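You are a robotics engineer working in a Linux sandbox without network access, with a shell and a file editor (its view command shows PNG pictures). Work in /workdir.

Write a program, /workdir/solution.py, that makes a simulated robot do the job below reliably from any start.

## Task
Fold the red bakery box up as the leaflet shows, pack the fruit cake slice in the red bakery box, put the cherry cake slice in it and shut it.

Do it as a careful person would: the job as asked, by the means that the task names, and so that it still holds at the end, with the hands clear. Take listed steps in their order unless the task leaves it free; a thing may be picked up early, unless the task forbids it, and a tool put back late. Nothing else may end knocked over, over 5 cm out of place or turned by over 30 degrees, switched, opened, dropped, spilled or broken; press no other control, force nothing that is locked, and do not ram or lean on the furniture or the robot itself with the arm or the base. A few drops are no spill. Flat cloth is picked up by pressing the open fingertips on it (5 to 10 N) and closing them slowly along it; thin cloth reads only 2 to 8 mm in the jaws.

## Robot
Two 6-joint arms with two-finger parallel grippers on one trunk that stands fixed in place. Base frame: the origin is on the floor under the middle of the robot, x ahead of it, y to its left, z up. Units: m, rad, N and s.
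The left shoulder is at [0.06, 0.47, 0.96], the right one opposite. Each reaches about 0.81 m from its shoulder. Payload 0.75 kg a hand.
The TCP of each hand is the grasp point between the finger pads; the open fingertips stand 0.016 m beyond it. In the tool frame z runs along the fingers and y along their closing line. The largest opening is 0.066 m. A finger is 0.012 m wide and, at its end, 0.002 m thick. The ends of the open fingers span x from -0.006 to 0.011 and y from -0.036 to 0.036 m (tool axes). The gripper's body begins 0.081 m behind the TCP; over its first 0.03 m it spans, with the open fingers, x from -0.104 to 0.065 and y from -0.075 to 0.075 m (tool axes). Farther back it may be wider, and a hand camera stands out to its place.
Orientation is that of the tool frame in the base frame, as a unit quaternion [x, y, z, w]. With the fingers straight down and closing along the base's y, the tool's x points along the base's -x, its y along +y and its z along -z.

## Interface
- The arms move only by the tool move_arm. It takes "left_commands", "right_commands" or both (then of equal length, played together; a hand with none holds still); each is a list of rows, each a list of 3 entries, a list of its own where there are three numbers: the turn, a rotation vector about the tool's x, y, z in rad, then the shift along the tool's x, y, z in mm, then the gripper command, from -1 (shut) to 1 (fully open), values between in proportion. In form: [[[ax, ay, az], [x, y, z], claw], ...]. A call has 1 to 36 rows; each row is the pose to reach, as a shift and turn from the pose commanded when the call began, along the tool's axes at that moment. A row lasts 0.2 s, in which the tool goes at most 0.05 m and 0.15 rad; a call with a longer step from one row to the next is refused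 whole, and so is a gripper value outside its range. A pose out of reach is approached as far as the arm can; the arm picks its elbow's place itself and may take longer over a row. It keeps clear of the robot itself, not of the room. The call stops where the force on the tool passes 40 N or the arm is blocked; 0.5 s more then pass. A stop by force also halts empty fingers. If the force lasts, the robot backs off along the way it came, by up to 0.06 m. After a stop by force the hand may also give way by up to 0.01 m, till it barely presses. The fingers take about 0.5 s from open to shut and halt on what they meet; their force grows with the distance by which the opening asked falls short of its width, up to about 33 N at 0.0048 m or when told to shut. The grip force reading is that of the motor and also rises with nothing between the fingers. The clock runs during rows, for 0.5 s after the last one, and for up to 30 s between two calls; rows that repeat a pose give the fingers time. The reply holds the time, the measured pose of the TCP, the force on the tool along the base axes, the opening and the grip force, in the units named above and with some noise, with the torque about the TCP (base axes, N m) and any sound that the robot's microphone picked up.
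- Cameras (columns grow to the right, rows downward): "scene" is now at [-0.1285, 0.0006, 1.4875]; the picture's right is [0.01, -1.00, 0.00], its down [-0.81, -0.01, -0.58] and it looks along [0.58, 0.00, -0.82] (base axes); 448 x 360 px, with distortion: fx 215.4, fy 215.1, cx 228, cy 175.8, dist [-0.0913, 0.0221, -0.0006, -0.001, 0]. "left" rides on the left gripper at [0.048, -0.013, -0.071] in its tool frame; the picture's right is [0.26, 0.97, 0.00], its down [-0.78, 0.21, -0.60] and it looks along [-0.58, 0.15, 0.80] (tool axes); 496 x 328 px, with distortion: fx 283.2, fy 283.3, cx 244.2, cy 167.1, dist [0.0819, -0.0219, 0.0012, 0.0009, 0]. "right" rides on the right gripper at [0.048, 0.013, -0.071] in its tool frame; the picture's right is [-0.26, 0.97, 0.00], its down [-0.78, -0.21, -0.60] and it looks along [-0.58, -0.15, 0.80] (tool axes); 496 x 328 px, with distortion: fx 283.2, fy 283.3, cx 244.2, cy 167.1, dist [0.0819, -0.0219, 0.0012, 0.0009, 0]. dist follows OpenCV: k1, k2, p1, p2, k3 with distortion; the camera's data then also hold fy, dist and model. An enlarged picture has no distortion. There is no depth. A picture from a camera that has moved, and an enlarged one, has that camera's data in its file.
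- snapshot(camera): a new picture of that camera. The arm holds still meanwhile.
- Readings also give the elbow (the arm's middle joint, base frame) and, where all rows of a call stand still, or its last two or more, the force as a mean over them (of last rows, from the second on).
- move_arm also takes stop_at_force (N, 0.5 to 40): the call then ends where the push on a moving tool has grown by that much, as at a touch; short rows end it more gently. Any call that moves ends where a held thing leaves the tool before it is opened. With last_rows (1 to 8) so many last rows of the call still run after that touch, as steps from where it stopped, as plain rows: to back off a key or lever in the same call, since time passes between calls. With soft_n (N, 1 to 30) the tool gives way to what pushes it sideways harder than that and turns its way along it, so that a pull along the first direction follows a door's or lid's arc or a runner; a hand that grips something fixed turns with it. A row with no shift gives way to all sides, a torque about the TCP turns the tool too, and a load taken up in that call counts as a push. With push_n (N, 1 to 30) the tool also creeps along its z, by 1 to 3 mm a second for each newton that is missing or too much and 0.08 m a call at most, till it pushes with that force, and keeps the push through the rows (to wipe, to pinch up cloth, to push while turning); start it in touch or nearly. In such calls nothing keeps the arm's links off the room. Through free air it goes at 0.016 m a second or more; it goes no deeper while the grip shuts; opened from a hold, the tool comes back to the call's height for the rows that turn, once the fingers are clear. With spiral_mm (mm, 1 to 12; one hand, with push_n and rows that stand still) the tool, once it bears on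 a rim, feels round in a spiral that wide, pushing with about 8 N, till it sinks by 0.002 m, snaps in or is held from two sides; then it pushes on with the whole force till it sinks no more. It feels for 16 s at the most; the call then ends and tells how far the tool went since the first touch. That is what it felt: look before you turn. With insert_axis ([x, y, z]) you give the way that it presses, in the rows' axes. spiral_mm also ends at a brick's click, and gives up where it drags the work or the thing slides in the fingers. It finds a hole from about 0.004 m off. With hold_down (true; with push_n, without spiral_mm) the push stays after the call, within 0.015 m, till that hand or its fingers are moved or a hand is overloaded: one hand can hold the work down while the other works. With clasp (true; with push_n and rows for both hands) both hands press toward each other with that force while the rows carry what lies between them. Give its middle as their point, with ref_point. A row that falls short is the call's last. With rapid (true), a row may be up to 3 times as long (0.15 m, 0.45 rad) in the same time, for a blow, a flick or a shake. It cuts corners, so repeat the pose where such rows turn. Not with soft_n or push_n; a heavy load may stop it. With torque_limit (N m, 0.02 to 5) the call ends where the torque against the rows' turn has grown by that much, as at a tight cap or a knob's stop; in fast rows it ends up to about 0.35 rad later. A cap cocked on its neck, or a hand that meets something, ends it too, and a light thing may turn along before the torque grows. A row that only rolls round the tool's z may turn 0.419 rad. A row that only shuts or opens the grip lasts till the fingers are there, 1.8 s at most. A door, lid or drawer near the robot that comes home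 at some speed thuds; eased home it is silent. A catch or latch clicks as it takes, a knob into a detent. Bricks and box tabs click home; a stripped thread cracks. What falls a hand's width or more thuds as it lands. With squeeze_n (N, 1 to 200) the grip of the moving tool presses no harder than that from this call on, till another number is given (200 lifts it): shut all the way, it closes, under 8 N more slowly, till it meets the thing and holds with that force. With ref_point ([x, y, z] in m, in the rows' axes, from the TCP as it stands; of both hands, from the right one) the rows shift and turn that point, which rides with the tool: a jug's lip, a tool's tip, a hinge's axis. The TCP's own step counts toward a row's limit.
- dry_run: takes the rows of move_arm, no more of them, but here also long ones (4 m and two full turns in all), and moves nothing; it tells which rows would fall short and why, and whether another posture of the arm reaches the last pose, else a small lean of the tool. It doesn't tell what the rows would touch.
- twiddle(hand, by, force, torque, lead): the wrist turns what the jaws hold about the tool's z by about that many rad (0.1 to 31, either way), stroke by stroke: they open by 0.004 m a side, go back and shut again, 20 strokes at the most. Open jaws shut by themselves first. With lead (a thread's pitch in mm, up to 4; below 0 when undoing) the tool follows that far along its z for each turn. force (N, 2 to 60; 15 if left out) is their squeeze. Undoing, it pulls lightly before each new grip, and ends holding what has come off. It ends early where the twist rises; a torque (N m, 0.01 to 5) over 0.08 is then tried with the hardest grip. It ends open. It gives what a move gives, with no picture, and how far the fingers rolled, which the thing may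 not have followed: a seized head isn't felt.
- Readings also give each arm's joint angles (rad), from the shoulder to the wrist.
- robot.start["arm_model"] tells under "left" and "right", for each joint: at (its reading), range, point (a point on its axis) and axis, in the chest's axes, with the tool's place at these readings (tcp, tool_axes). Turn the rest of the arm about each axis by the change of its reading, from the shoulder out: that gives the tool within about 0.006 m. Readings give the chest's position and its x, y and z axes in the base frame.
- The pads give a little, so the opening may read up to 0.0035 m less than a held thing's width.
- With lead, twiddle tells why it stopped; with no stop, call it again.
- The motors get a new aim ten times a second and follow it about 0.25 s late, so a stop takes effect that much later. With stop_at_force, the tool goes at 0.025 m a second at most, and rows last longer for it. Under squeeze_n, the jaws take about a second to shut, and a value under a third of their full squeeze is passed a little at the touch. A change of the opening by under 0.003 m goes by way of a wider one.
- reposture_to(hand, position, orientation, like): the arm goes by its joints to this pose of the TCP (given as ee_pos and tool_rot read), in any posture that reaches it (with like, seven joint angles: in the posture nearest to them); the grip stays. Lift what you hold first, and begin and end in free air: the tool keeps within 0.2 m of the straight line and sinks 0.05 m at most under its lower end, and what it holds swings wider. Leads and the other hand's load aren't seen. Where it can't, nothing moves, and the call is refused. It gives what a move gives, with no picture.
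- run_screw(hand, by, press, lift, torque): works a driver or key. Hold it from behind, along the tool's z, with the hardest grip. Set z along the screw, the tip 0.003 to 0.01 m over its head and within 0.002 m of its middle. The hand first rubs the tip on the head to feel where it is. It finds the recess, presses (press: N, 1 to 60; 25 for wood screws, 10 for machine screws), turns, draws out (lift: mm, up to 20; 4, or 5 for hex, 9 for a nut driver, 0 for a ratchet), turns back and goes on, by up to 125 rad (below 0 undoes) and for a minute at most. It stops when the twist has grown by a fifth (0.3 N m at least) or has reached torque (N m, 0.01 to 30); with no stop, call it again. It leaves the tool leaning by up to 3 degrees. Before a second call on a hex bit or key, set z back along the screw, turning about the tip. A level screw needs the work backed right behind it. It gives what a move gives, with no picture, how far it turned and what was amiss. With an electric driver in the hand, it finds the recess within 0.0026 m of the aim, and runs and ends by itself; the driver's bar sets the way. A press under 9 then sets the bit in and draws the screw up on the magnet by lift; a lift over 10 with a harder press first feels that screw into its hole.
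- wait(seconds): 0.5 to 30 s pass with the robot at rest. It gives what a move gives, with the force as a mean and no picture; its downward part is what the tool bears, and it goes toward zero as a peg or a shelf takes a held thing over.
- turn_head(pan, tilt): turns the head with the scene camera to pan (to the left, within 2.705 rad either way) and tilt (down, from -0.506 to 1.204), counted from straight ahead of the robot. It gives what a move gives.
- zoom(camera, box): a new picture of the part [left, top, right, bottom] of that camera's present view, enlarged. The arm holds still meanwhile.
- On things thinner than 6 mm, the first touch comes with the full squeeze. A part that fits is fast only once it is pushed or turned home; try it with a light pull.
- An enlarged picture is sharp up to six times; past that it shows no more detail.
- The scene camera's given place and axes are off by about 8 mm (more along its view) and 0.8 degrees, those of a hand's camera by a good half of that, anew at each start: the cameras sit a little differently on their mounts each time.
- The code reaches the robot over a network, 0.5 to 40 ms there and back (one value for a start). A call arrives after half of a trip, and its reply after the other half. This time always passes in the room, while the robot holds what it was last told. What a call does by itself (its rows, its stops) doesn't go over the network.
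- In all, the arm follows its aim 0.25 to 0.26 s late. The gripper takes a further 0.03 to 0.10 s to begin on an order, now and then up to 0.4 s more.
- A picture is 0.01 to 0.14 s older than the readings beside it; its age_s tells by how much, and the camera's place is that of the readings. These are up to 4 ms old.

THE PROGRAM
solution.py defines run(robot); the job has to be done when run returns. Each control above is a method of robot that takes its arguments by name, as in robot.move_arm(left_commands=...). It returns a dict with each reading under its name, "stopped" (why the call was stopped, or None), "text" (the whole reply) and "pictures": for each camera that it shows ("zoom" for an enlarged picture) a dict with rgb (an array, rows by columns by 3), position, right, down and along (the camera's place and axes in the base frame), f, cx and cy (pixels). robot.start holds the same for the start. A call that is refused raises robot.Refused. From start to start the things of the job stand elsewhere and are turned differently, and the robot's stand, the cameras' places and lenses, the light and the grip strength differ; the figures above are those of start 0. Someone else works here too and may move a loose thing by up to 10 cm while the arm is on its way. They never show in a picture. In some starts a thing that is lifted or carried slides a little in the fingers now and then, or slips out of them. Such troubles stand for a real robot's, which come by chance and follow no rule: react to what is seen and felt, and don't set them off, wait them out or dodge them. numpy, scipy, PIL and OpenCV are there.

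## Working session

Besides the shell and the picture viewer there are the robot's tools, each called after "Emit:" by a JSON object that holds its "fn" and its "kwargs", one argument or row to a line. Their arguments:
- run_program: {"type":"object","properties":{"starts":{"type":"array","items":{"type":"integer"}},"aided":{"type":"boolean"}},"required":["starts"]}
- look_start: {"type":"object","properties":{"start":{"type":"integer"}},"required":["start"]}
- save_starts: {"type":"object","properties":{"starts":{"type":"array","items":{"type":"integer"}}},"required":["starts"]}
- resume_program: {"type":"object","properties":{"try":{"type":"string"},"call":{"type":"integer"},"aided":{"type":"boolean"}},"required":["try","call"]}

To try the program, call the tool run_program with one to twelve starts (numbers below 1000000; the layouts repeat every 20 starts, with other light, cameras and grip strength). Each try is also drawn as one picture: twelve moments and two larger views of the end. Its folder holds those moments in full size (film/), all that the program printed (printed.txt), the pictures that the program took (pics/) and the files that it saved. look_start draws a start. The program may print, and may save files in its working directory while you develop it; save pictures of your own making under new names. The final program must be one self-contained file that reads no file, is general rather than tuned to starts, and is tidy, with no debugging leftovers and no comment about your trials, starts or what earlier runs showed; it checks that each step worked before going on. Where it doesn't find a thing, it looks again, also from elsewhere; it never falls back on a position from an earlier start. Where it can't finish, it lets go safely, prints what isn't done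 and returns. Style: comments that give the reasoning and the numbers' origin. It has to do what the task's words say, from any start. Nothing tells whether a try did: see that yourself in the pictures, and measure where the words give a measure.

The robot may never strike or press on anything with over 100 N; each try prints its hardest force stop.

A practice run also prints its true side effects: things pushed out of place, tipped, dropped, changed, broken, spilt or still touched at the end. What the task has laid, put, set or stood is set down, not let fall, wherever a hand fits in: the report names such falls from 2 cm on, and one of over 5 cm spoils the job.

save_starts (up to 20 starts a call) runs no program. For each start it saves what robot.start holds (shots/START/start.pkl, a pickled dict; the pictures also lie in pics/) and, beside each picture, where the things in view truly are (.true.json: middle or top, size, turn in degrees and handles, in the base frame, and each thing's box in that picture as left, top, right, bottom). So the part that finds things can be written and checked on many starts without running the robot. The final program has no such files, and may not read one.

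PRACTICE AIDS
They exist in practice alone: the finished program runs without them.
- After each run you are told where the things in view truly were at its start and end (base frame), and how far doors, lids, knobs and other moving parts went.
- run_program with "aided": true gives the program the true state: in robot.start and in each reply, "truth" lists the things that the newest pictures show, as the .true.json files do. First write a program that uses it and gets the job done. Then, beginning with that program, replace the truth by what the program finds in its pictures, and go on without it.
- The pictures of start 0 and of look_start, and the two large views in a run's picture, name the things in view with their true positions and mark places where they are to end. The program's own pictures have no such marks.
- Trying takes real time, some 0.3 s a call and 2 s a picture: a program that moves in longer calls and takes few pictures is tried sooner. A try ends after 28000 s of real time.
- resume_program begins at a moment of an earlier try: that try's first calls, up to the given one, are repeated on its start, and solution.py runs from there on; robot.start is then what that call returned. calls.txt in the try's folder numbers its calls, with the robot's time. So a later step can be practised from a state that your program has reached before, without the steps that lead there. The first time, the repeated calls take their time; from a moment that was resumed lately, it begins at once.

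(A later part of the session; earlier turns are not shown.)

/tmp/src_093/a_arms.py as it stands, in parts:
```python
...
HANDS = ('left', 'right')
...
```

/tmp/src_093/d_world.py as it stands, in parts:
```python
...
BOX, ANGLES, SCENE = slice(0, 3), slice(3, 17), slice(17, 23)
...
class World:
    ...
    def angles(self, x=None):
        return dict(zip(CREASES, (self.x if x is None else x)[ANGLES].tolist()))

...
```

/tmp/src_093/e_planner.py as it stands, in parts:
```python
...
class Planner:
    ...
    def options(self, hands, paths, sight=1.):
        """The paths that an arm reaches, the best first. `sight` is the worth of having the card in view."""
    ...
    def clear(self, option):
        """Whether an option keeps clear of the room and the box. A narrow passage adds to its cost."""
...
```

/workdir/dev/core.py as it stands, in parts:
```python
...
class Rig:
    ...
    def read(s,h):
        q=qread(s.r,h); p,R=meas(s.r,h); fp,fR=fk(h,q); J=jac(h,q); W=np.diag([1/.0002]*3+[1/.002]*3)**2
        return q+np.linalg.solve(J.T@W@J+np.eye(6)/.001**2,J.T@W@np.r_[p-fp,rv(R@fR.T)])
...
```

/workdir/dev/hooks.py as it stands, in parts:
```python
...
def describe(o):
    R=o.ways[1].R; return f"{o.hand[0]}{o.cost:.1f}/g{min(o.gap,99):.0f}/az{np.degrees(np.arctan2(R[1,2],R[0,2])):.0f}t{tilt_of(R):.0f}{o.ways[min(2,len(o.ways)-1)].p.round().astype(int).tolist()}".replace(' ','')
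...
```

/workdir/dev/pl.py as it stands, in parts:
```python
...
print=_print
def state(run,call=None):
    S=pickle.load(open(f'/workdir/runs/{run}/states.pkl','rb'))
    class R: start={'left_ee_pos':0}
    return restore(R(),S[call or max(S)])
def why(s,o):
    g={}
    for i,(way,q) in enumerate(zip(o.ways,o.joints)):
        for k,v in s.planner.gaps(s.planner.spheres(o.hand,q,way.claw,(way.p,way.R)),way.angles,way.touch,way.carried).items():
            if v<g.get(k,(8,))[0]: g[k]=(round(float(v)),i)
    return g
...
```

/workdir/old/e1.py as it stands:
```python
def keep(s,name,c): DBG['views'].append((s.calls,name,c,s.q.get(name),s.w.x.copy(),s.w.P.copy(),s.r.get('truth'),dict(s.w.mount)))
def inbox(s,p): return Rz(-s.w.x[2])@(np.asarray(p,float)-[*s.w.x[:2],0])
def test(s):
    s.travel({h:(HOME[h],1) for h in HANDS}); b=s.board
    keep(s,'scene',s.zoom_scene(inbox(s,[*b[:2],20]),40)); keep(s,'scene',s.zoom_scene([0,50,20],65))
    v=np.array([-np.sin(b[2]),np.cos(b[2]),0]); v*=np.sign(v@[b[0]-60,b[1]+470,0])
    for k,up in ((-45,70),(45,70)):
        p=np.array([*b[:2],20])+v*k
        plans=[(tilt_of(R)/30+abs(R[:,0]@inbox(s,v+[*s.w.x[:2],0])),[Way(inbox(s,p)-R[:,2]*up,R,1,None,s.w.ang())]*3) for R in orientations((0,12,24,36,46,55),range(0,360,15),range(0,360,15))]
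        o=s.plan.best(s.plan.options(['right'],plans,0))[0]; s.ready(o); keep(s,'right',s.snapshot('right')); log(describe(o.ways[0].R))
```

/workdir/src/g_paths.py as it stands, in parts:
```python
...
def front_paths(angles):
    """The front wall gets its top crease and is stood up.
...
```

```bash
cd /workdir && cat src/e_planner.py src/f_rig.py
```

```text
# ------------------------------------------------------------------------------------------------- the planner

# A waypoint in the box frame: fingertip pose, gripper command, the creases' angles at that moment, what the fingers
# may touch, the force to press with, and how far the box has been carried along.
Way = namedtuple('Way', 'p R claw angles touch force carried', defaults=((), ZERO, None))
# Something to keep clear of: its outline, its height, and how far it draws back per mm of height.
Block = namedtuple('Block', 'planes top lean')


class Paths:
    """A family of hand paths (cost, waypoints) that would all do one job, stacked for testing them at once."""

    def __init__(self, paths):
        groups = {}
        for path in paths:
            groups.setdefault(len(path[1]), []).append(path)
        self.groups = [(group, np.array([[w.p for w in ways] for _, ways in group]),
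                        np.array([[w.R for w in ways] for _, ways in group])) for group in groups.values()]


class Option:
    """A path that one arm reaches."""

    def __init__(self, cost, hand, ways, joints, rough):
        self.cost, self.hand, self.ways, self.joints, self.rough = cost, hand, ways, joints, rough
        self.spheres, self.gap = None, np.inf


def apart(first, second):
    return (cdist(first[:, :3], second[:, :3]) - first[:, 3:] - second[:, 3]).min()


def crowding(gap):
    return .12 * np.maximum(0, 25 - gap)


class Planner:
    """Chooses among paths and finds ways through free air. A cost of 1 is about 30 degrees of needless lean."""

    def __init__(self, world):
        self.world, self.blocks, self.table, self.failed = world, {}, None, []

    def spheres(self, hand, q, claw, pose=None):
        """Hand and forearm as spheres in the box frame."""
        (p, R), (Rb, origin) = pose or self.world.tips(hand, q), self.world.box()
        shape = hand_spheres(round(opening(claw)))
        elbow = Rb.T @ (SHOULDER[hand] + rz(q[0]) @ ry(q[1]) @ UPPER_ARM - origin) * 1000
        wrist = p - R[:, 2] * (WRIST_TO_TCP * 1000 + TIP[2])
        forearm = np.c_[wrist + np.outer(np.linspace(.1, 1, 8), elbow - wrist), np.full(8, 30.)]
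        return np.vstack([np.c_[shape[:, :3] @ R.T + p, shape[:, 3]], forearm])

    def distance(self, name, points):
        planes, top, lean = self.blocks[name]
        out, over = outside(planes, points) + lean * points[:, 2], points[:, 2] - top
        return np.hypot(np.maximum(out, 0), np.maximum(over, 0)) + np.minimum(np.maximum(out, over), 0)

    def room(self, pose, rim):
        """The clearance of the card's rim with the box at a pose. A flat lid may slide in under the trunk's top."""
        points = placed(rim, pose)
        return min([self.distance(name, points).min() for name in self.blocks]
                   + [points[points[:, 2] > 60, 0].min(initial=999) - TRUNK_X - 15, -outside(self.table, pose) - 70])

    def gaps(self, spheres, angles, touch=(), carried_to=None):
        """An arm's clearance from each thing. The fingers are allowed a little closer than the rest."""
        n, centres, r = FINGER_SPHERES, spheres[:, :3], spheres[:, 3]
        base, low = placed(centres, self.world.pose), centres[:, 2] - r
        trunk = np.hypot(np.maximum(base[:, 0] - TRUNK_X, 0), np.maximum(base[:, 2] - TRUNK_Z, 0)) - r
        found = {'trunk': trunk.min() - 12, 'table': low[n:].min()}
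        if 'table' not in touch:
            found['table'] = min(found['table'], low[:n].min() + 6)
        elif centres[:n, 2].min() < 10:
            found['table edge'] = -outside(self.table, base[:n][centres[:n, 2] < 10]).max() - 5
        for name in self.blocks:
            found[name] = (self.distance(name, base) - r)[n if name in touch else 0:].min()
        if carried_to is not None:
            centres = (centres - [*carried_to[:2], 0]) @ rz(carried_to[2])
        for name, (R, t) in frames(angles).items():
            if R[2, 2] < .9999 or t[2] > 2:  # a panel that lies flat counts as table
                local = (centres - t) @ R
                gap = np.hypot(np.maximum(outside(RIMS[name], local), 0), local[:, 2]) - CARD / 2 - r
                found[name] = gap[n:].min() if name in touch else min(gap[n:].min(), gap[:n].min() + 3)
        return found

    def options(self, hands, paths, sight=1.):
        """The paths that an arm reaches, the best first. `sight` is the worth of having the card in view."""
        found, rim = [], outline(self.world.angles())[::4]
        # A margin from the stops, from the stretched elbow and from the straight wrist, where the arm is unsteady.
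        low = np.maximum(Q_LOW + .12, [-9, -9, .5, -2.3, .25, -9])
        high = np.minimum(Q_HIGH - [.12, .06, .12, .12, .12, .12], [9, 9, 9, 2.3, 9, 9])
        for (group, P, R), hand in product((paths if isinstance(paths, Paths) else Paths(paths)).groups, hands):
            Q, mount = self.world.rough_joints(hand, P, R), self.world.mount[hand]
            reached = ((Q > low) & (Q < high)).all((1, 2)) & (np.abs(np.diff(Q, axis=1)).max((1, 2)) < 2.2)
            costs = (np.array([cost for cost, _ in group]) + 4 * np.maximum(0, .85 - Q[..., 2].min(1))
                     + 6 * np.maximum(0, Q[..., 1].max(1) - 1.08) + 3 * np.maximum(0, .6 - Q[..., 4].min(1))
                     + np.abs(Q[..., 3::2]).max(1) @ [.3, .12])
            for tried in self.failed:  # what has just failed gives way to something a little different
                if tried.hand == hand:
                    costs += .35 * ((norm(P[:, 1] - tried.ways[1].p, axis=1) < 12)
                                    & (norm(R[:, 1] - tried.ways[1].R, axis=(1, 2)) < .15))
            for i in np.flatnonzero(reached):
                if sight:
                    x, y, z = (((rim - P[i, 1]) @ R[i, 1] + TIP - mount['position']) @ axes_of(mount)).T
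                    seen = (z > 30) & (np.abs(x) < .8 * z) & (y > -.55 * z) & (y < .25 * z)
                    costs[i] += 2 * sight * np.exp(-np.minimum(1, 150 / z[seen]).sum() / 10)
                rough = ROUGH_HAND[:, :3] @ R[i].transpose(0, 2, 1) + P[i][:, None]
                found.append(Option(costs[i], hand, group[i][1], Q[i], rough))
        return sorted(found, key=lambda option: option.cost)

    def clear(self, option):
        """Whether an option keeps clear of the room and the box. A narrow passage adds to its cost."""
        if option.spheres is None:
            option.spheres = []
            for way, q in zip(option.ways[::-1], option.joints[::-1]):
                spheres = self.spheres(option.hand, q, way.claw, (way.p, way.R))
                option.spheres.insert(0, spheres)
                option.gap = min(option.gap, *self.gaps(spheres, way.angles, way.touch, way.carried).values())
                if option.gap < 3:
                    break
            option.cost += .25 * max(0, 14 - option.gap)
        return option.gap >= 3

    def best(self, options):
        found = min(islice(filter(self.clear, options), 12), key=lambda option: option.cost, default=None)
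        if found is None:
            raise Stuck('no hand reaches')
        return found

    def pair(self, firsts, seconds, together=False, least=8., upto=None):
        """The best two options of different hands that keep clear of each other, and their cost.

        The second stands at its last waypoint while the first passes its waypoints (`upto` so many), unless they
        move together."""
        best, limit, radii = None, 7., ROUGH_HAND[:, 3:] + ROUGH_HAND[:, 3]
        for hand in HANDS:
            others = [b for b in seconds if b.hand != hand]
            if not others:
                continue
            rough = np.array([b.rough if together else b.rough[-1:] for b in others])
            costs = np.array([b.cost for b in others])
            for a in firsts:
                if a.hand != hand or a.cost + costs.min() > limit or not self.clear(a):
                    continue
                near = np.flatnonzero(a.cost + costs < limit)
                if not len(near):
                    continue
                gaps = np.min([cdist(rough[near, k * together].reshape(-1, 3), at).reshape(-1, *radii.shape) - radii
                               for k, at in enumerate(a.rough[:upto])], axis=(0, 2, 3))
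                bounds, tries = np.where(gaps > least + 6, a.cost + costs[near] + crowding(gaps - 8), np.inf), 0
                for j in np.argsort(bounds):
                    b = others[near[j]]
                    if bounds[j] >= limit or tries > 12:
                        break
                    if not self.clear(b):
                        costs[near[j]] = np.inf
                        continue
                    tries += 1
                    gap = min(map(apart, a.spheres[:upto], b.spheres if together else repeat(b.spheres[-1])))
                    cost = a.cost + b.cost + crowding(gap)
                    if gap >= least and cost < limit:
                        best, limit = (a, b), cost - .1
        if best is None:
            raise Stuck('no room for both hands')
        return limit, best

    def route(self, hand, start, goal, claws, other):
        """Joint angles from start to goal that keep clear of the room, the box and the other arm, or None."""
        angles = self.world.angles()

        def raised(q, height):
            p, R = forward(hand, q)
            new = inverse(hand, p + UP * height, R)
            fine = new[2] > .45 and new[4] > .2 and (np.abs(new) < Q_HIGH - .05)[3:].all()
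            return new if fine and np.abs(new - q).max() < .9 else q - [0, height / .45, 0, 0, 0, 0]

        def backed(q):
            p, R = forward(hand, q)
            new = inverse(hand, p - R[:, 2] * .04, R)
            return new if np.abs(new - q).max() < .6 else q

        def gap(q, claw):
            spheres = self.spheres(hand, q, claw)
            return min(apart(spheres, other) - 5, *self.gaps(spheres, angles).values())

        if apart(self.spheres(hand, goal, claws[1]), other) < 6:
            return None
        first, last = gap(start, claws[0]), gap(goal, claws[1])
        detours = ([[], [raised(goal, .06)]] + [[raised(start, h), raised(goal, h)] for h in (.06, .12, .2)]
                   + [[raised(start, h), PARKED[hand] - [0, lift, 0, 0, 0, 0], raised(goal, h)]
                      for lift in (0, .3) for h in (.08, .2)]
                   + [[backed(start), raised(backed(start), h), raised(backed(goal), h), backed(goal)]
                      for h in (.06, .15)])
        for margin, detour in product((20, 8, 0), detours):
            line = joint_line(hand, [start] + detour + [goal])
            # Near its ends the way can be no wider than it is there. The jaws take four rows to move.
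            if all(gap(q, claw) > min(margin, first - 2 + 4 * i, last - 2 + 4 * (len(line) - i))
                   for i, q in enumerate(line[:-1], 1) for claw in set(claws[i > 4:])):
                return line
        return None


def joint_line(hand, corners):
    """Straight lines in joint space, in steps that fit a row."""
    line = []
    for a, b in zip(corners, corners[1:]):
        (p0, R0), (p1, R1) = forward(hand, a), forward(hand, b)
        count = int(max(norm(p1 - p0) / .04, norm(rotvec(R1 @ R0.T)) / .135, np.abs(b - a).max() / .15)) + 1
        line += list(np.linspace(a, b, count + 1)[1:])
    return line


# ----------------------------------------------------------------------------------------------- moving, looking

def blend(first, second, t):
    """A pose between two poses."""
    return first[0] + (second[0] - first[0]) * t, rotation(rotvec(second[1] @ first[1].T) * t) @ first[1]


def spans(first, second, shift, turn):
    return max(norm(second[0] - first[0]) / shift, norm(rotvec(second[1] @ first[1].T)) / turn)


class Rig:
    """Moves the fingertips to true poses in the box frame, making up for the arms' errors, sag and friction."""

    def __init__(self, robot):
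        self.robot, self.reply, self.world = robot, robot.start, World()
        self.planner = Planner(self.world)
        self.scene = {k: v for k, v in robot.start['pictures']['scene'].items() if k != 'rgb'}
        self.q = {h: self.read_joints(h) for h in HANDS}
        self.aim = dict(self.q)  # the joint readings last aimed at
        self.laden = False  # whether a slice is in the jaws
        self.command = {h: forward(h, q - sag_and_friction(h, q)[0]) for h, q in self.q.items()}
        self.heading = {h: np.zeros(6) for h in HANDS}  # the way each joint last turned, from -1 to 1
        self.goal = {}  # the pose in the box frame last aimed at, while it holds
        self.claw, self.force = dict.fromkeys(HANDS, 1.), dict.fromkeys(HANDS, ZERO)
        self.clicks = 0

    def read_joints(self, hand):
        """The joint readings, sharpened by the tool's pose, which is given to more digits."""
        q = np.delete(self.reply[hand + '_joint angles'], 2) * SIGNS[hand]
        (p, R), (p0, R0), J = read_pose(self.reply, hand), forward(hand, q), jacobian(hand, q)
        weighted = J.T * np.repeat([.0002, .002], 3) ** -2.
        return q + np.linalg.solve(weighted @ J + np.eye(6) / .001 ** 2, weighted @ np.r_[p - p0, rotvec(R @ R0.T)])

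    def take(self, reply):
        self.reply = reply
        self.clicks += sum(line.count('click') for line in reply['text'].split('\n') if line.startswith('heard'))
        for hand in HANDS:
            q = self.read_joints(hand)
            self.world.arm_moved(hand, norm(q - self.q[hand]))
            self.q[hand] = q

    def tips(self, hand):
        return self.world.tips(hand, self.q[hand])

    def width(self, hand):
        return self.reply[hand + '_grip_width'] * 1000

    def borne(self, hand):
        """The force with which the tool presses down."""
        return self.reply[hand + '_ft_force'][2]

    def wait(self, seconds):
        self.take(self.robot.wait(seconds=seconds))

    def move(self, **arguments):
        self.take(self.robot.move_arm(**arguments))
        if self.reply['stopped'] or 'out of reach' in self.reply['text']:
            reason = self.reply['stopped'] or 'a pose was out of reach'
            for hand in HANDS:
                self.restate(hand)
            if 'left the tool' in reason:
                raise Slipped(reason)
            raise Stuck(reason)

    def restate(self, hand):
        """Rows count from the commanded pose, which a stop changes: this makes it a known one again."""
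        q = self.q[hand]
        p, R = forward(hand, q - sag_and_friction(hand, q)[0])
        try:
            self.take(self.robot.reposture_to(hand=hand, position=p.tolist(),
                                              orientation=Rotation.from_matrix(R).as_quat().tolist(),
                                              like=np.insert(q * SIGNS[hand], 2, 0).tolist()))
        except self.robot.Refused:
            p, R = read_pose(self.reply, hand)
        self.command[hand] = p, R

    def stand_still(self):
        """Forgets the aims that a stop has cut short."""
        self.aim, self.goal = dict(self.q), {}
        self.heading, self.force = {h: np.zeros(6) for h in HANDS}, dict.fromkeys(HANDS, ZERO)

    def give(self, hand, q, force):
        """How far the joints give while the tool presses with this force."""
        return jacobian(hand, q)[:3].T @ self.world.box()[0] @ force / STIFFNESS

    def commanded(self, hand, q, force, firm):
        """The pose to command so that the joints come to read q while the tool presses with this force."""
        q = q + self.give(hand, q, force)
        self.heading[hand] = np.clip(self.heading[hand] + (q - self.aim[hand]) / .002, -1, 1)
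        if firm:  # whichever way the shoulder creeps, its friction is not to take anything off the press
            self.heading[hand][1] = 1
        self.aim[hand], self.force[hand] = q, force
        sag, friction = sag_and_friction(hand, q)
        return forward(hand, q - sag + friction * self.heading[hand])

    def send(self, poses, **limits):
        """Sends lists of commanded (place, turn, claw), of equal length for both hands, within a row's limits."""
        rows, last = {h: [] for h in poses}, dict(self.command)
        for step in zip(*poses.values()):
            to = dict(zip(poses, step))
            count = int(max(spans(last[h], to[h], .048, .145) for h in poses)) + 1
            for h in poses:
                rows[h] += [(*blend(last[h], to[h], (k + 1) / count), to[h][2]) for k in range(count)]
            last = to
        for i in range(0, max(map(len, rows.values())), 36):
            arguments = {}
            for h in rows:
                (p0, R0), part = self.command[h], rows[h][i:i + 36]
                arguments[h + '_commands'] = [[rotvec(R0.T @ R).tolist(), (R0.T @ (p - p0) * 1000).tolist(),
                                               float(np.clip(claw, -1, 1))] for p, R, claw in part]
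                self.command[h], self.claw[h] = part[-1][:2], part[-1][2]
            meant = {h: (*self.command[h], self.claw[h]) for h in HANDS}
            try:
                self.move(**arguments, **limits)
            except Stuck as trouble:
                if self.laden or not isinstance(trouble, Slipped):
                    self.stand_still()
                    raise
                # Card that is being folded comes and goes between the pads, so the motion carries on.
                row = re.search(r'row (\d+)', str(trouble))
                rest = {h: path[i + int(row[1]) if row else i:] or path[-1:] for h, path in rows.items()}
                return self.send({h: rest.get(h, [meant[h]] * max(map(len, rest.values()))) for h in HANDS}, **limits)

    def play(self, paths, firm=False):
        """Plays lists of (joints, claw, force) for one hand or both."""
        count = max(map(len, paths.values()))
        self.send({h: [(*self.commanded(h, q, force, firm), claw) for q, claw, force in
                       path + path[-1:] * (count - len(path))] for h, path in paths.items()})

    def follow(self, ways, shift=20., turn=.13, firm=False):
        """Straight lines through each hand's waypoints; two hands pass theirs together."""
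        at = {h: Way(*(self.goal.get(h) or self.tips(h)), self.claw[h], None, force=self.force[h]) for h in ways}
        q, paths = dict(self.q), {h: [] for h in ways}
        for step in zip(*ways.values()):
            to = dict(zip(ways, step))
            count = int(max(max(spans(at[h], to[h], shift, turn), norm(to[h].force - at[h].force) / 8) for h in ways))
            for h, t in product(ways, np.linspace(0, 1, count + 2)[1:]):
                a, b = at[h], to[h]
                q[h] = self.world.joints(h, *blend(a, b, t), q[h])
                paths[h].append((q[h], a.claw + (b.claw - a.claw) * t, a.force + (b.force - a.force) * t))
            at = to
        self.goal.update({h: at[h][:2] for h in ways})
        self.play(paths, firm)

    def do(self, option, first, last, **pace):
        self.follow({option.hand: option.ways[first:last]}, **pace)

    def grip(self, hand, claw, **limits):
        self.send({hand: [(*self.command[hand], claw)]}, **limits)

    def travel(self, goals):
        """Through free air to each hand's (joints, claw): at once if the arms keep apart, else one by one."""
        planner, orders = self.planner, [list(goals.items()), list(goals.items())[::-1]]
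        if len(goals) == 2:  # where each hand is in the other's way, one is parked first
            orders += [[(hand, (PARKED[hand], goal[1])), first, (hand, goal)] for first, (hand, goal) in orders]
        for order in orders:
            at, legs = {h: (self.aim[h], self.claw[h]) for h in HANDS}, []
            for h, (q, claw) in order:
                line = planner.route(h, at[h][0], q, (at[h][1], claw), planner.spheres(OTHER[h], *at[OTHER[h]]))
                if line is None:
                    break
                legs.append({h: [(x, claw, ZERO) for x in line]})
                at[h] = q, claw
            else:
                break
        else:
            raise Stuck('no free way for the arms')
        if len(legs) == 2:
            both = {**legs[0], **legs[1]}
            if all(apart(*[planner.spheres(h, *path[min(i, len(path) - 1)][:2]) for h, path in both.items()]) > 20
                   for i in range(max(map(len, both.values())))):
                legs = [both]
        for leg in legs:
            for h in leg:
                self.goal.pop(h, None)
            self.play(leg)

    def ready(self, *options, parked=()):
        """Brings hands to the first waypoints of their options, and parks others."""
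        goals = {o.hand: (self.world.joints(o.hand, *o.ways[0][:2], o.joints[0]), o.ways[0].claw) for o in options}
        goals.update({h: (PARKED[h], 1.) for h in parked if np.abs(self.aim[h] - PARKED[h]).max() > .02})
        if goals:
            self.travel(goals)

    def touched(self, hand, z, width=0.):
        """Tells the filter that the lower fingertip rests on something z over the table."""
        corners = SHUT_FINGERS[:8] + np.outer(np.repeat([1, -1], 4), [0, width / 2, 0])
        self.world.felt(hand, self.q[hand], TIP + corners[np.argmin(corners @ self.tips(hand)[1][2])], z)

    def snapshot(self, name):
        return self.robot.snapshot(camera=name)['pictures'][name]

    def zoom(self, xy, half):
        """An enlarged picture of the scene, `half` pixels to either side of a place on the table."""
        size = np.array([half, .8 * half])
        middle = project(self.world.camera('scene', self.scene), np.r_[xy / 1000, TABLE + .02])
        middle = np.clip(middle, size, [447, 359] - size)
        box = np.r_[middle - size, middle + size].astype(int).tolist()
        return self.robot.zoom(camera='scene', box=box)['pictures']['zoom']

    def picture(self, name, half=70):
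        """A picture of the box, and the joints it was taken at."""
        if name == 'scene':
            return name, self.zoom(placed(np.array([0, 50, 0]), self.world.pose)[:2], half), None
        return name, self.snapshot(name), self.q[name]

    def look(self, *names):
        for name in names:
            self.world.fit(*self.picture(name))

    def calibrate(self, hand, picture):
        p, R = read_pose(self.reply, hand)
        self.world.mount[hand] = fit_mount(seen_from(picture, R, p), self.width(hand))
```

```bash
cd /workdir && cat dev/e1.py dev/e_full.py dev/hooks.py; ls runs | tail -12; for r in runs/097* runs/098*; do echo == $r; tail -n 12 $r/log.txt | cut -c1-220; done
```

```text
LIMIT=1500
TRIES=3
_follow=Rig.follow
def follow(s,ways,*a,**k):
    if DBG['verbose']<2: return _follow(s,ways,*a,**k)
    v=DBG['verbose']
    for step in zip(*ways.values()):
        DBG['verbose']=0; _follow(s,{h:[w] for h,w in zip(ways,step)},*a,**k); DBG['verbose']=v; h=list(ways)[0]
        cv2.imwrite(f"s_{DBG['calls']}.jpg",s.snapshot(h)['rgb'][...,::-1]); s.snapshot('scene')
        log(f"#{DBG['calls']-2}",news(),*[f"{h[0]}{w.p.round().astype(int)}>{(s.tips(h)[0]-w.p).round().astype(int)} F{np.round(s.reply[h+'_ft_force']).astype(int)}" for h,w in zip(ways,step)])
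Rig.follow=follow
@wrap(Job,'wait')
def _(s,call,t):
    call(); s.snapshot('scene')
    if s.worker: trace(s,'wait',s.worker.hand)
@wrap(Job,'grip')
def _(s,call,h,c,**k):
    call()
    if k: log('grip',k,round(s.width(h),1),s.reply[h+'_grip_force'])
def test(s):
    t=s.reply['time_s']
    if t>480: steps(s,last='cherry')
    elif t>380: DBG['verbose']=2; s.raise_front()
    else: steps(s,last='locking')
LIMIT=5000
TRIES=6
@wrap(Job,'wait')
def _(s,call,t):
    call(); s.snapshot('scene')
    if s.worker: trace(s,'wait',s.worker.hand)
def test(s): steps(s)


# DEV HOOKS
import time, pickle, traceback
np.set_printoptions(precision=1,suppress=True,linewidth=200)
DBG={'views':[],'f':open('log.txt','w'),'states':{},'t':{},'calls':0,'truth':{},'seen':{},'t0':time.time(),'verbose':globals().get('VERBOSE',0)}
TRUE={'sideR':'right side','sideL':'left side','front earR':'right front ear','front earL':'left front ear','back earR':'right back ear','back earL':'left back ear','front':'front wall','top':'wall top','inner':'inner wall','back':'back wall','lid':'lid','wingR':'right lid wing','wingL':'left lid wing','flap':'lid flap'}
_print=print
def log(*a): _print(*a,file=DBG['f'],flush=True)
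def print(*a): _print(*[str(x)[:90] for x in a]); log('>>',*a)
def short(n): return n.replace('front ear','fe').replace('back ear','be')
def true_angles(): return {n:DBG['truth']['red bakery box '+v]['now'] for n,v in TRUE.items() if 'red bakery box '+v in DBG['truth']}
def news():
    old=DBG['seen']; new={k:v for k,v in true_angles().items() if abs(v-old.get(k,0))>2.4}; old.update(new); out=' '.join(f'{short(k)}={v:.0f}' for k,v in new.items())
    for k in ('red bakery box','fruit cake slice','cherry cake slice'):
        b=DBG['truth'].get(k)
        if b:
            v=np.r_[np.array(b['centre'])*1000-[0,0,740],b['yaw'],b['tilt']]
            if np.abs(v-old.get(k,999)).max()>2.5: old[k]=v; out+=' <%s %.0f %.0f z%.0f %.0f t%.0f>'%(k[0],*v)
    return out
def describe(o):
    R=o.ways[1].R; return f"{o.hand[0]}{o.cost:.1f}/g{min(o.gap,99):.0f}/az{np.degrees(np.arctan2(R[1,2],R[0,2])):.0f}t{tilt_of(R):.0f}{o.ways[min(2,len(o.ways)-1)].p.round().astype(int).tolist()}".replace(' ','')
def snap(s):
    d={k:v for k,v in s.__dict__.items() if k not in('robot','reply','world','planner','holder','worker')}
    d.update(w=s.world.__dict__,blocks={k:tuple(v) for k,v in s.planner.blocks.items()},table=s.planner.table,holder=s.holder and (s.holder.cost,s.holder.hand,[tuple(x) for x in s.holder.ways]),step=DBG.get('step',0),dbg=(DBG['calls'],DBG['truth']))
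    DBG['states'][DBG['calls']]=pickle.dumps(d)
def restore(robot,blob):
    d=pickle.loads(blob); s=Job.__new__(Job); s.world=World(); s.world.__dict__.update(d.pop('w')); s.planner=Planner(s.world); s.planner.blocks={k:Block(*v) for k,v in d.pop('blocks').items()}; s.planner.table=d.pop('table'); DBG['step']=d.pop('step'); DBG['calls'],DBG['truth']=d.pop('dbg')
    s.sprung={}; s.laden=False; s.fallen=set(); s.__dict__.update(d); s.holder=s.holder and Option(*s.holder[:2],[Way(*x) for x in s.holder[2]],None,None); s.worker=None; s.robot=robot; s.reply=robot.start
    if 'left_ee_pos' not in s.reply: s.wait(.5)
    return s
class Timed:
    def __init__(s,r): s.r=r; s.start=r.start; s.Refused=r.Refused; s.note(r.start)
    def note(s,o): DBG['truth'].update({t['name']:t for t in o.get('truth') or []})
    def __getattr__(s,n):
        def f(**k):
            t=time.time(); o=getattr(s.r,n)(**k); DBG['calls']+=1; e=DBG['t'].setdefault(n,[0,0]); e[0]+=1; e[1]+=time.time()-t; s.note(o)
            for l in o.get('text','').split('\n'):
                if l.startswith(('heard','stopped')) or 'out of reach' in l: log('!!',DBG['calls'],l[:110])
            if time.time()-DBG['t0']>globals().get('LIMIT',3000): raise TimeoutError
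            return o
        return f
def wrap(cls,name):
    old=getattr(cls,name)
    def deco(f): setattr(cls,name,lambda s,*a,**k:f(s,lambda:old(s,*a,**k),*a,**k))
    return deco
def trace(s,tag,h): log(f"#{DBG['calls']}",tag,news(),f"{h[0]}{s.tips(h)[0].round().astype(int)} F{np.round(s.reply[h+'_ft_force']).astype(int)} w{s.width(h):.1f}")
@wrap(Rig,'follow')
def _(s,call,ways,*a,**k):
    call()
    if DBG['verbose']:
        for h,w in ways.items(): trace(s,f'to{w[-1].p.round().astype(int)}',h)
@wrap(Rig,'grip')
def _(s,call,h,*a,**k):
    call()
    if DBG['verbose']: trace(s,'grip',h)
@wrap(Job,'arrange')
def _(s,call,*a):
    snap(s); t=time.time(); c=DBG['calls']; o=call(); log(f"#{c} plan",*map(describe,o if isinstance(o,tuple) else [o]),f'{time.time()-t:.0f}s'); return o
@wrap(Job,'move_box')
def _(s,call,o):
    goal=s.world.pose; goal=np.r_[placed(o.ways[-1].carried,goal)[:2],goal[2]+o.ways[-1].carried[2]]; call(); log(f"#{DBG['calls']} moved",describe(o),(goal*[1,1,57.3]).round(),(s.world.pose*[1,1,57.3]).round(),news())
@wrap(Job,'measure')
def _(s,call,creases,expected,**k):
    x,P=s.world.x.copy(),s.world.P.copy(); n=len(DBG['views']); b=s.world.angles(); call(); a,t=s.world.angles(),true_angles(); DBG.setdefault('measures',[]).append((DBG['calls'],creases,expected,b,None,n,len(DBG['views']),t))
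    log(f"#{DBG['calls']} t{s.reply['time_s']:.0f} measured",*[f"{short(c)} {a[c]:.0f}({t.get(c,np.nan):.0f})" for c in CREASES if c in creases or abs(a[c]-t.get(c,a[c]))>6 or 'roll' in creases and c in('top','inner')],(s.world.pose*[1,1,57.3]).round(),news())
@wrap(Job,'find_slice')
def _(s,call,kind,near):
    o=call(); log(f"#{DBG['calls']}",kind,(o[0]*[1,1,57.3]).round(),o[1],news()); return o
_fit_slice=fit_slice
def fit_slice(c,pose,z):
    o=_fit_slice(c,pose,z); DBG['views'].append((DBG['calls'],'slice',c,(pose,z),None,None,dict(DBG['truth']),None))
    if DBG['verbose']>1: log('slice fit',relative(pose,o[0])*[1,1,57.3],round(float(o[1]),2))
    return o
def draw(c,ang,sc=1.5):
    im=cv2.resize(c['rgb'],None,fx=sc,fy=sc,interpolation=cv2.INTER_CUBIC); P=edge_points(ang,c['position'])[0]; v=~hidden(ang,c['position'],P)&((P-c['position'])@c['along']>20)
    for u in (project(c,P[v])+.5)*sc-.5:
        if np.abs(u).max()<5000: cv2.circle(im,(int(round(u[0])),int(round(u[1]))),1,(0,255,0),-1)
    return im
@wrap(World,'fit')
def _(w,call,name,c,q,*a):
    DBG['views'].append((DBG['calls'],name,{**c,'rgb':cv2.imencode('.jpg',c['rgb'],[1,96])[1]},q,w.x.copy(),w.P.astype(np.float32),dict(DBG['truth']),dict(w.mount))); call()
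    cv2.imwrite(f"v{DBG['calls']:03d}_{len(DBG['views'])%10}{name}.jpg",draw(w.camera_in_box(name,c,q),w.angles())[...,::-1])
def shot(s,tag,k=45): cv2.imwrite(f's_{tag}.jpg',s.zoom(s.world.pose[:2],k)['rgb'][...,::-1])
def steps(s,last=None,verbose=()):
    for i,(name,fin,act,tries) in enumerate(s.steps()):
        def action(): snap(s); act()
        step=(fin,action,min(tries,globals().get("TRIES",3)))
        if i<DBG.get('step',0): continue
        DBG['step']=i; old=DBG['verbose']; DBG['verbose']=old or any(v in name for v in verbose); s.work(name,*step); DBG['verbose']=old; log(f"== {name} #{DBG['calls']} t{s.reply['time_s']:.0f} real {time.time()-DBG['t0']:.0f}")
        if last and last in name: break
def run(robot):
    import base64
    robot=Timed(robot); s=DBG['job']=restore(robot,base64.b64decode(RESUME[min(RESUME,key=lambda t:abs(t-robot.start['time_s']))])) if 'RESUME' in globals() else Job(robot)
    try: test(s)
    except Stuck as e: log('STUCK',e)
    except Exception: log(traceback.format_exc()[-500:])
    finally:
        snap(s); pickle.dump((DBG['views'],DBG.get('measures')),open('views.pkl','wb')); pickle.dump(DBG['states'],open('states.pkl','wb')); log('END',round(time.time()-DBG['t0']),s.reply['time_s'],{k:(v[0],round(v[1])) for k,v in DBG['t'].items()},news())
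095_start0
096_start21
096_start22
096_start23
096_start25
096_start26
096_start29
096_start31
096_start38
097_start31
098_start22
099_start29
== runs/097_start31
#284 t315 measured sideL 78(79) [364.  99. -14.] 
#286 t315 measured feR 81(80) [364.  99. -14.] 
#288 t315 measured feL 81(82) [364.  99. -14.] 
#292 t315 measured front -1(0) top 8(5) inner 8(10) [364.  99. -14.] 
>> raising the front wall: there is no place for the box at which the hands reach it
#296 t315 measured sideR 81(82) [364.  99. -14.] 
#298 t315 measured sideL 80(79) [364.  99. -14.] 
#300 t315 measured feR 81(80) [364.  99. -14.] 
#302 t315 measured feL 81(82) [364.  99. -14.] 
#306 t315 measured front -1(0) top 8(5) inner 7(10) [364.  99. -14.] 
STUCK there is no place for the box at which the hands reach it
END 331 315.2 {'zoom': (39, 34), 'snapshot': (3, 2)} 
== runs/098_start22
#307 front=7 top=4 inner=3 r[   0 -153   25]>[2 1 1] F[ 2  2 -9]
#310 front=13 top=6 r[   0 -149   41]>[1 0 0] F[  1   0 -10]
#313 front=20 inner=7 r[   0 -143   57]>[ 1  0 -1] F[  0  -1 -10]
#317 wait  r[   1 -142   57] F[  2   0 -10] w49.8
#318 front=5 top=0 inner=0 r[   0 -168   57]>[0 0 0] F[ 9 13 -7]
#321  r[   0 -168   87]>[ 1 -1  0] F[-1 -1 -8]
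#328  l[0 0 3]>[0 0 1] F[ 0  1 -8]
#331  l[ 0  0 15]>[ 0 -1  0] F[ 0 -1 -9]
#334  l[ 0  0 73]>[ 1 -1  0] F[ 0  1 -9]
#339 t416 measured front 4(5) top 0(0) inner 1(0) [324. 178.   4.] 
STUCK there is no place for the box at which the hands reach it
END 407 415.9 {'move_arm': (16, 24), 'zoom': (5, 2), 'snapshot': (32, 15), 'wait': (1, 3)} 
```

```bash
cd /workdir && cat src/a_arms.py | sed -n 1,252p
```

```text
"""Folds the flat bakery box, packs the two cake slices into it and shuts it.

The box is modelled as a tree of hinged panels. The edges of that model are fitted to the camera pictures, and one
filter keeps the place of the box, the angles of its creases and the errors of arms and cameras. Each step is
written as a family of hand paths relative to the box. The planner picks paths that the arms reach without meeting
anything, and has the box moved first where there are none. After each step the angles are measured again, and a
step that didn't take is repeated.

The robot is spoken to in m and rad. Everything else is in mm, with the angles of creases and leans in degrees.
The box frame has its origin on the table under the middle of the box's floor, y towards the lid and z up.
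"""
import re
from collections import namedtuple
from contextlib import suppress
from functools import lru_cache, partial
from itertools import islice, product, repeat

import cv2
import numpy as np
from scipy.spatial.distance import cdist
from scipy.spatial.transform import Rotation


class Stuck(Exception):
    """A step can't go on from here."""


class Slipped(Stuck):
    """A call has ended early because the card or a slice left the jaws."""


class Displaced(Stuck):
    """A thing is no longer where the step was planned for."""


# ---------------------------------------------------------------------------------------------------- geometry

rad, norm = np.radians, np.linalg.norm
UP = np.array([0., 0., 1.])
ZERO = np.zeros(3)


def unit(v):
    return np.asarray(v, float) / norm(v)


def rx(a):
    c, s = np.cos(a), np.sin(a)
    return np.array([[1, 0, 0], [0, c, -s], [0, s, c]])


def ry(a):
    c, s = np.cos(a), np.sin(a)
    return np.array([[c, 0, s], [0, 1, 0], [-s, 0, c]])


def rz(a):
    c, s = np.cos(a), np.sin(a)
    return np.array([[c, -s, 0], [s, c, 0], [0, 0, 1]])


def rotvec(R):
    return Rotation.from_matrix(R).as_rotvec()


def rotation(v):
    return Rotation.from_rotvec(np.asarray(v, float)).as_matrix()


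def tool_frame(along, closing):
    """The orientation of a tool whose fingers point `along` and close along `closing`."""
    z = unit(along)
    y = unit(np.asarray(closing, float) - z * (z @ closing))
    return np.column_stack([np.cross(y, z), y, z])


def tilt_of(R):
    return np.degrees(np.arccos(np.clip(-R[2, 2], -1, 1)))


def orientations(tilts=(0, 12, 24, 36, 46), azimuths=range(0, 360, 30)):
    """Tools that point down and towards an azimuth, at every 30 degrees of roll."""
    found = []
    for tilt in rad(tilts):
        for azimuth in rad(azimuths) if tilt else [0.]:
            d = rz(azimuth)
            R = tool_frame(d[:, 0] * np.sin(tilt) - UP * np.cos(tilt), d[:, 1])
            found += [R @ rz(roll - azimuth) for roll in rad(range(0, 360, 30))]
    return found


def half_planes(polygon):
    """Outward normals N and offsets d of a convex polygon: xy is inside where xy @ N < d."""
    p = np.array(polygon, float)
    e = np.roll(p, -1, 0) - p
    n = np.c_[e[:, 1], -e[:, 0]] / norm(e, axis=1)[:, None]
    n *= np.sign(((p - p.mean(0)) * n).sum(1))[:, None]
    return n.T, (p * n).sum(1)


def outside(planes, points):
    """How far points lie outside a convex polygon, seen from above; negative inside."""
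    return (points[..., :2] @ planes[0] - planes[1]).max(-1)


def placed(points, pose):
    """Points carried to a pose (x, y, turn) on the table."""
    return points @ rz(pose[2]).T + [pose[0], pose[1], 0]


def relative(pose, other):
    """The pose `other` as seen from `pose`."""
    return np.r_[rz(-pose[2])[:2, :2] @ (other[:2] - pose[:2]), other[2] - pose[2]]


def pose_change(d):
    """The size of a change of pose; a turn counts as the way of a point 150 mm out."""
    return norm(d * [1, 1, 150], axis=-1)


def cuboid(size, z=0.):
    return np.array(list(product((-.5, .5), (-.5, .5), (0, 1)))) * size + UP * z


def footprint(size, pose):
    return half_planes(placed(cuboid(size)[[0, 2, 6, 4]], pose)[:, :2])


# -------------------------------------------------------------------------------------------------------- arms

HANDS = ('left', 'right')
OTHER = {'left': 'right', 'right': 'left'}
TABLE = 0.74  # height of the table top
TRUNK_X, TRUNK_Z = 180., 93.  # the robot's trunk: its front face, and its top over the table

# Links, joint ranges and signs are those of robot.start["arm_model"], without its third joint, which never turns.
SHOULDER = {'left': np.array([.06, .47, .96]), 'right': np.array([.06, -.47, .96])}
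SIGNS = {'left': np.array([-1., 1, 1, -1, 1, -1]), 'right': np.ones(6)}
UPPER_ARM, FOREARM, WRIST_TO_TCP = np.array([.06, 0, .3]), .3, .1997
Q_LOW = np.array([-3.054, -1.815, .035, -3.054, -1.832, -3.054])
Q_HIGH = np.array([3.054, 1.221, 3.106, 3.054, 2.199, 3.054])
FLANGE = ry(np.pi / 2)
# Parked hands hang a third of a metre over the table, beside the scene camera's view of the work.
PARKED = {'left': np.array([-.25, -.2, 1.65, 0, 1.55, 0]), 'right': np.array([.25, -.2, 1.65, 0, 1.55, 0])}
STIFFNESS = np.array([125., 450, 400, 30, 100, 30])  # N m / rad: how the joints give under a push on the tool


def chain(hand, q):
    """The TCP's position and orientation, and each joint's axis and a point on it."""
    A = rz(q[0])
    elbow = SHOULDER[hand] + A @ ry(q[1]) @ UPPER_ARM
    B = A @ ry(q[1] + q[2] - np.pi / 2)
    wrist = elbow + B[:, 0] * FOREARM
    C = B @ rx(q[3])
    D = C @ ry(q[4])
    R = D @ rx(q[5]) @ FLANGE
    axes = np.array([UP, A[:, 1], A[:, 1], B[:, 0], C[:, 1], D[:, 0]])
    return wrist + R[:, 2] * WRIST_TO_TCP, R, axes, np.array([SHOULDER[hand]] * 2 + [elbow] + [wrist] * 3)


def forward(hand, q):
    return chain(hand, q)[:2]


def jacobian(hand, q):
    p, _, axes, points = chain(hand, q)
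    return np.vstack([np.cross(axes, p - points).T, axes.T])


def inverse(hand, p, R):
    """Joint angles, elbow up, for any number of TCP poses; nan where they are out of reach."""
    upper, bend = norm(UPPER_ARM), np.arctan2(UPPER_ARM[0], UPPER_ARM[2])
    w = p - R[..., 2] * WRIST_TO_TCP - SHOULDER[hand]
    r, d = np.hypot(w[..., 0], w[..., 1]), norm(w, axis=-1)
    d = np.where(d < upper + FOREARM - 1e-4, np.maximum(d, .05), np.nan)
    q0 = np.arctan2(w[..., 1], w[..., 0])
    q1 = np.arctan2(r, w[..., 2]) - np.arccos((upper ** 2 + d * d - FOREARM ** 2) / (2 * upper * d)) - bend
    q2 = np.pi - np.arccos((upper ** 2 + FOREARM ** 2 - d * d) / (2 * upper * FOREARM)) + bend
    c0, s0, c, s = np.cos(q0), np.sin(q0), np.sin(q1 + q2), -np.cos(q1 + q2)
    M = np.stack([c0 * c, s0 * c, -s, -s0, c0, 0 * c0, c0 * s, s0 * s, c], -1).reshape(R.shape) @ R @ FLANGE.T
    return np.stack([q0, q1, q2, np.arctan2(M[..., 1, 0], -M[..., 2, 0]), np.arccos(np.clip(M[..., 0, 0], -1, 1)),
                     np.arctan2(M[..., 0, 1], M[..., 0, 2])], -1)


def gravity(hand, q):
    """The torque on each joint from the weights of upper arm (0.8 kg), forearm (0.6 kg) and hand (1.1 kg)."""
    _, R, axes, points = chain(hand, q)
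    shoulder, elbow, wrist = points[1:4]
    links = [(.8, (shoulder + elbow) / 2, 2), (.6, (elbow + wrist) / 2, 3), (1.1, wrist + R @ [-.02, 0, .06], 6)]
    return sum(-9.81 * mass * np.cross(axes, centre - points)[:, 2] * (np.arange(6) < joints)
               for mass, centre, joints in links)


def sag_and_friction(hand, q):
    """How far each joint hangs below its command, and how far friction keeps it behind (rad).

    The factors are a fit of read against commanded joint angles."""
    g = gravity(hand, q)
    return (np.array([0, 2 + 3 * g[1], 4, 14 * g[3], 6 * g[4], 0]) / 1000,
            np.array([2.5, 8 + 1.65 * abs(g[1]), 8, 2.5, 3.5, 2.5]) / 1000)


def read_pose(reply, hand):
    return np.array(reply[hand + '_ee_pos']), Rotation.from_quat(reply[hand + '_tool_rot']).as_matrix()


# All paths are those of the point midway between the fingertips. A finger is a wedge, 10 by 2 mm at its tip; the
# shapes below are the gripper's given spans and its outline in the pictures, in tool axes from the TCP.
TIP = np.array([3.3, 0, 16])


def opening(claw):
    return 33 + 33 * claw


def claw_for(width):
    return width / 33 - 1


def filled(low, high, radius, corners=False):
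    """Spheres (x, y, z, radius) that fill a block, with small ones in its corners if these matter."""
    ticks = [np.linspace(a + radius, b - radius, int(np.ceil((b - a - 2 * radius) / (1.3 * radius))) + 1)
             if b - a > 2 * radius else [(a + b) / 2] for a, b in zip(low, high)]
    small = product(*[(a + 5, b - 5) for a, b in zip(low, high)]) if corners else ()
    return [(*p, radius) for p in product(*ticks)] + [(*p, 5) for p in small]


GRIPPER_BODY = (filled((-33, -70, -98), (28, 70, -64), 16, True) + filled((-33, -36, -135), (30, 36, -95), 20)
                + filled((-106, -24, -134), (-55, 24, -82), 18, True) + [(-45, 0, -112, 12), (54, 0, -78, 19)]
                + [(0, 0, z, 28) for z in (-150, -175, -200)])
# A few large spheres, for sorting out pairs of hand paths quickly.
ROUGH_HAND = np.array([(-2, 54, -81, 16), (-2, -54, -81, 16), (0, 0, -115, 28), (-86, 0, -108, 20), (54, 0, -78, 19),
                       (0, 0, -175, 28), (0, 0, -40, 12)]) - np.r_[TIP, 0]
# The corners of the shut fingers, from the tip up.
SHUT_FINGERS = np.array([(x, side * y, -u) for u in range(0, 64, 2) for side in (1, -1)
                         for x in (5 + .2 * u, -5 - .35 * u) for y in (.1 * u, 1.85 + .42 * u)])


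@lru_cache(None)
def hand_spheres(width):
    """The hand as spheres about the fingertips; those of the fingers come first."""
    fingers = []
    for side, u in product((1, -1), (1.5, 6, 12, 20, 30, 42, 55, 68)):
        r = min(1.9 + .32 * u, 20) / 2
        fingers += [(x, side * (width / 2 + .1 * u + r), 16 - u, r)
                    for x in np.linspace(-1.7 - .35 * u + r, 8.3 + .2 * u - r, 3)]
    return np.array(fingers + GRIPPER_BODY) - np.r_[TIP, 0]


FINGER_SPHERES = len(hand_spheres(0)) - len(GRIPPER_BODY)
```

```bash
cd /workdir && cat > /tmp/t1.py <<'E'
exec(open('/workdir/dev/pl.py').read())
import time
s=state('096_start31',265)
ang=s.world.angles()
print({k:round(v) for k,v in ang.items()}, s.world.pose*[1,1,57.3])
paths=list(front_paths(ang))
print(len(paths), len(paths[0][1]))
for pose in [(330,130,4),(380,100,4),(360,120,10),(320,170,16)]:
    s.world.x[BOX]=np.array(pose)*[1,1,np.pi/180]
    opts=s.planner.options(HANDS,paths)
    print(pose,len(opts),[o.hand for o in opts].count('left'))
    for o in opts[:4]:
        s.planner.clear(o); print('  ',describe(o),why(s,o))
E
python /tmp/t1.py
```

```text
{'sideR': 81, 'sideL': 79, 'front earR': 81, 'front earL': 80, 'back earR': 0, 'back earL': 0, 'front': -1, 'top': 7, 'inner': 8, 'back': -1, 'lid': 2, 'wingR': -1, 'wingL': 2, 'flap': -3} [363.7  99.7 -13.8]
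300 25
(330, 130, 4) 21 0
   r6.1/g-2/az90t24[-25,-168,11] {'front earR': (6, 8), 'inner': (-2, 8)}
   r6.2/g-2/az67t26[0,-168,12] {'front earR': (6, 8), 'inner': (-2, 8)}
   r6.8/g-3/az90t24[-50,-168,11] {'trunk': (-10, 14), 'front earR': (6, 8), 'inner': (-2, 8)}
   r7.0/g-3/az67t26[-25,-168,12] {'trunk': (-7, 14), 'front earR': (6, 8), 'inner': (-2, 8)}
(380, 100, 4) 18 0
   r6.2/g-3/az90t24[-25,-168,11] {'board': (-3, 16), 'front earR': (6, 8), 'inner': (-2, 8)}
   r6.4/g-3/az67t26[0,-168,12] {'board': (-3, 16), 'front earR': (6, 8), 'inner': (-2, 8)}
   r6.6/g-3/az90t24[-50,-168,11] {'board': (-3, 16), 'front earR': (6, 8), 'inner': (-2, 8)}
   r6.7/g-3/az67t26[-25,-168,12] {'board': (-3, 16), 'front earR': (6, 8), 'inner': (-2, 8)}
(360, 120, 10) 12 0
   r6.0/g-2/az67t26[0,-168,12] {'board': (0, 4), 'front earR': (6, 8), 'inner': (-2, 8)}
   r6.3/g-2/az67t26[-25,-168,12] {'board': (0, 4), 'front earR': (6, 8), 'inner': (-2, 8)}
   r6.8/g-2/az67t26[-50,-168,12] {'board': (0, 4), 'front earR': (6, 8), 'inner': (-2, 8)}
   r7.0/g-2/az67t26[0,-168,12] {'board': (0, 4), 'front earR': (6, 8), 'inner': (-2, 8)}
(320, 170, 16) 11 0
   r7.1/g-2/az67t26[-25,-168,12] {'front earR': (6, 8), 'inner': (-2, 8), 'trunk': (7, 14)}
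   r8.3/g-6/az67t26[-50,-168,12] {'trunk': (-17, 14), 'front earR': (6, 8), 'inner': (-2, 8)}
   r7.4/g-2/az90t24[-50,-168,11] {'front earR': (6, 8), 'inner': (-2, 8), 'trunk': (4, 14)}
   r7.5/g-2/az67t26[0,-168,12] {'front earR': (6, 8), 'inner': (-2, 8)}
```

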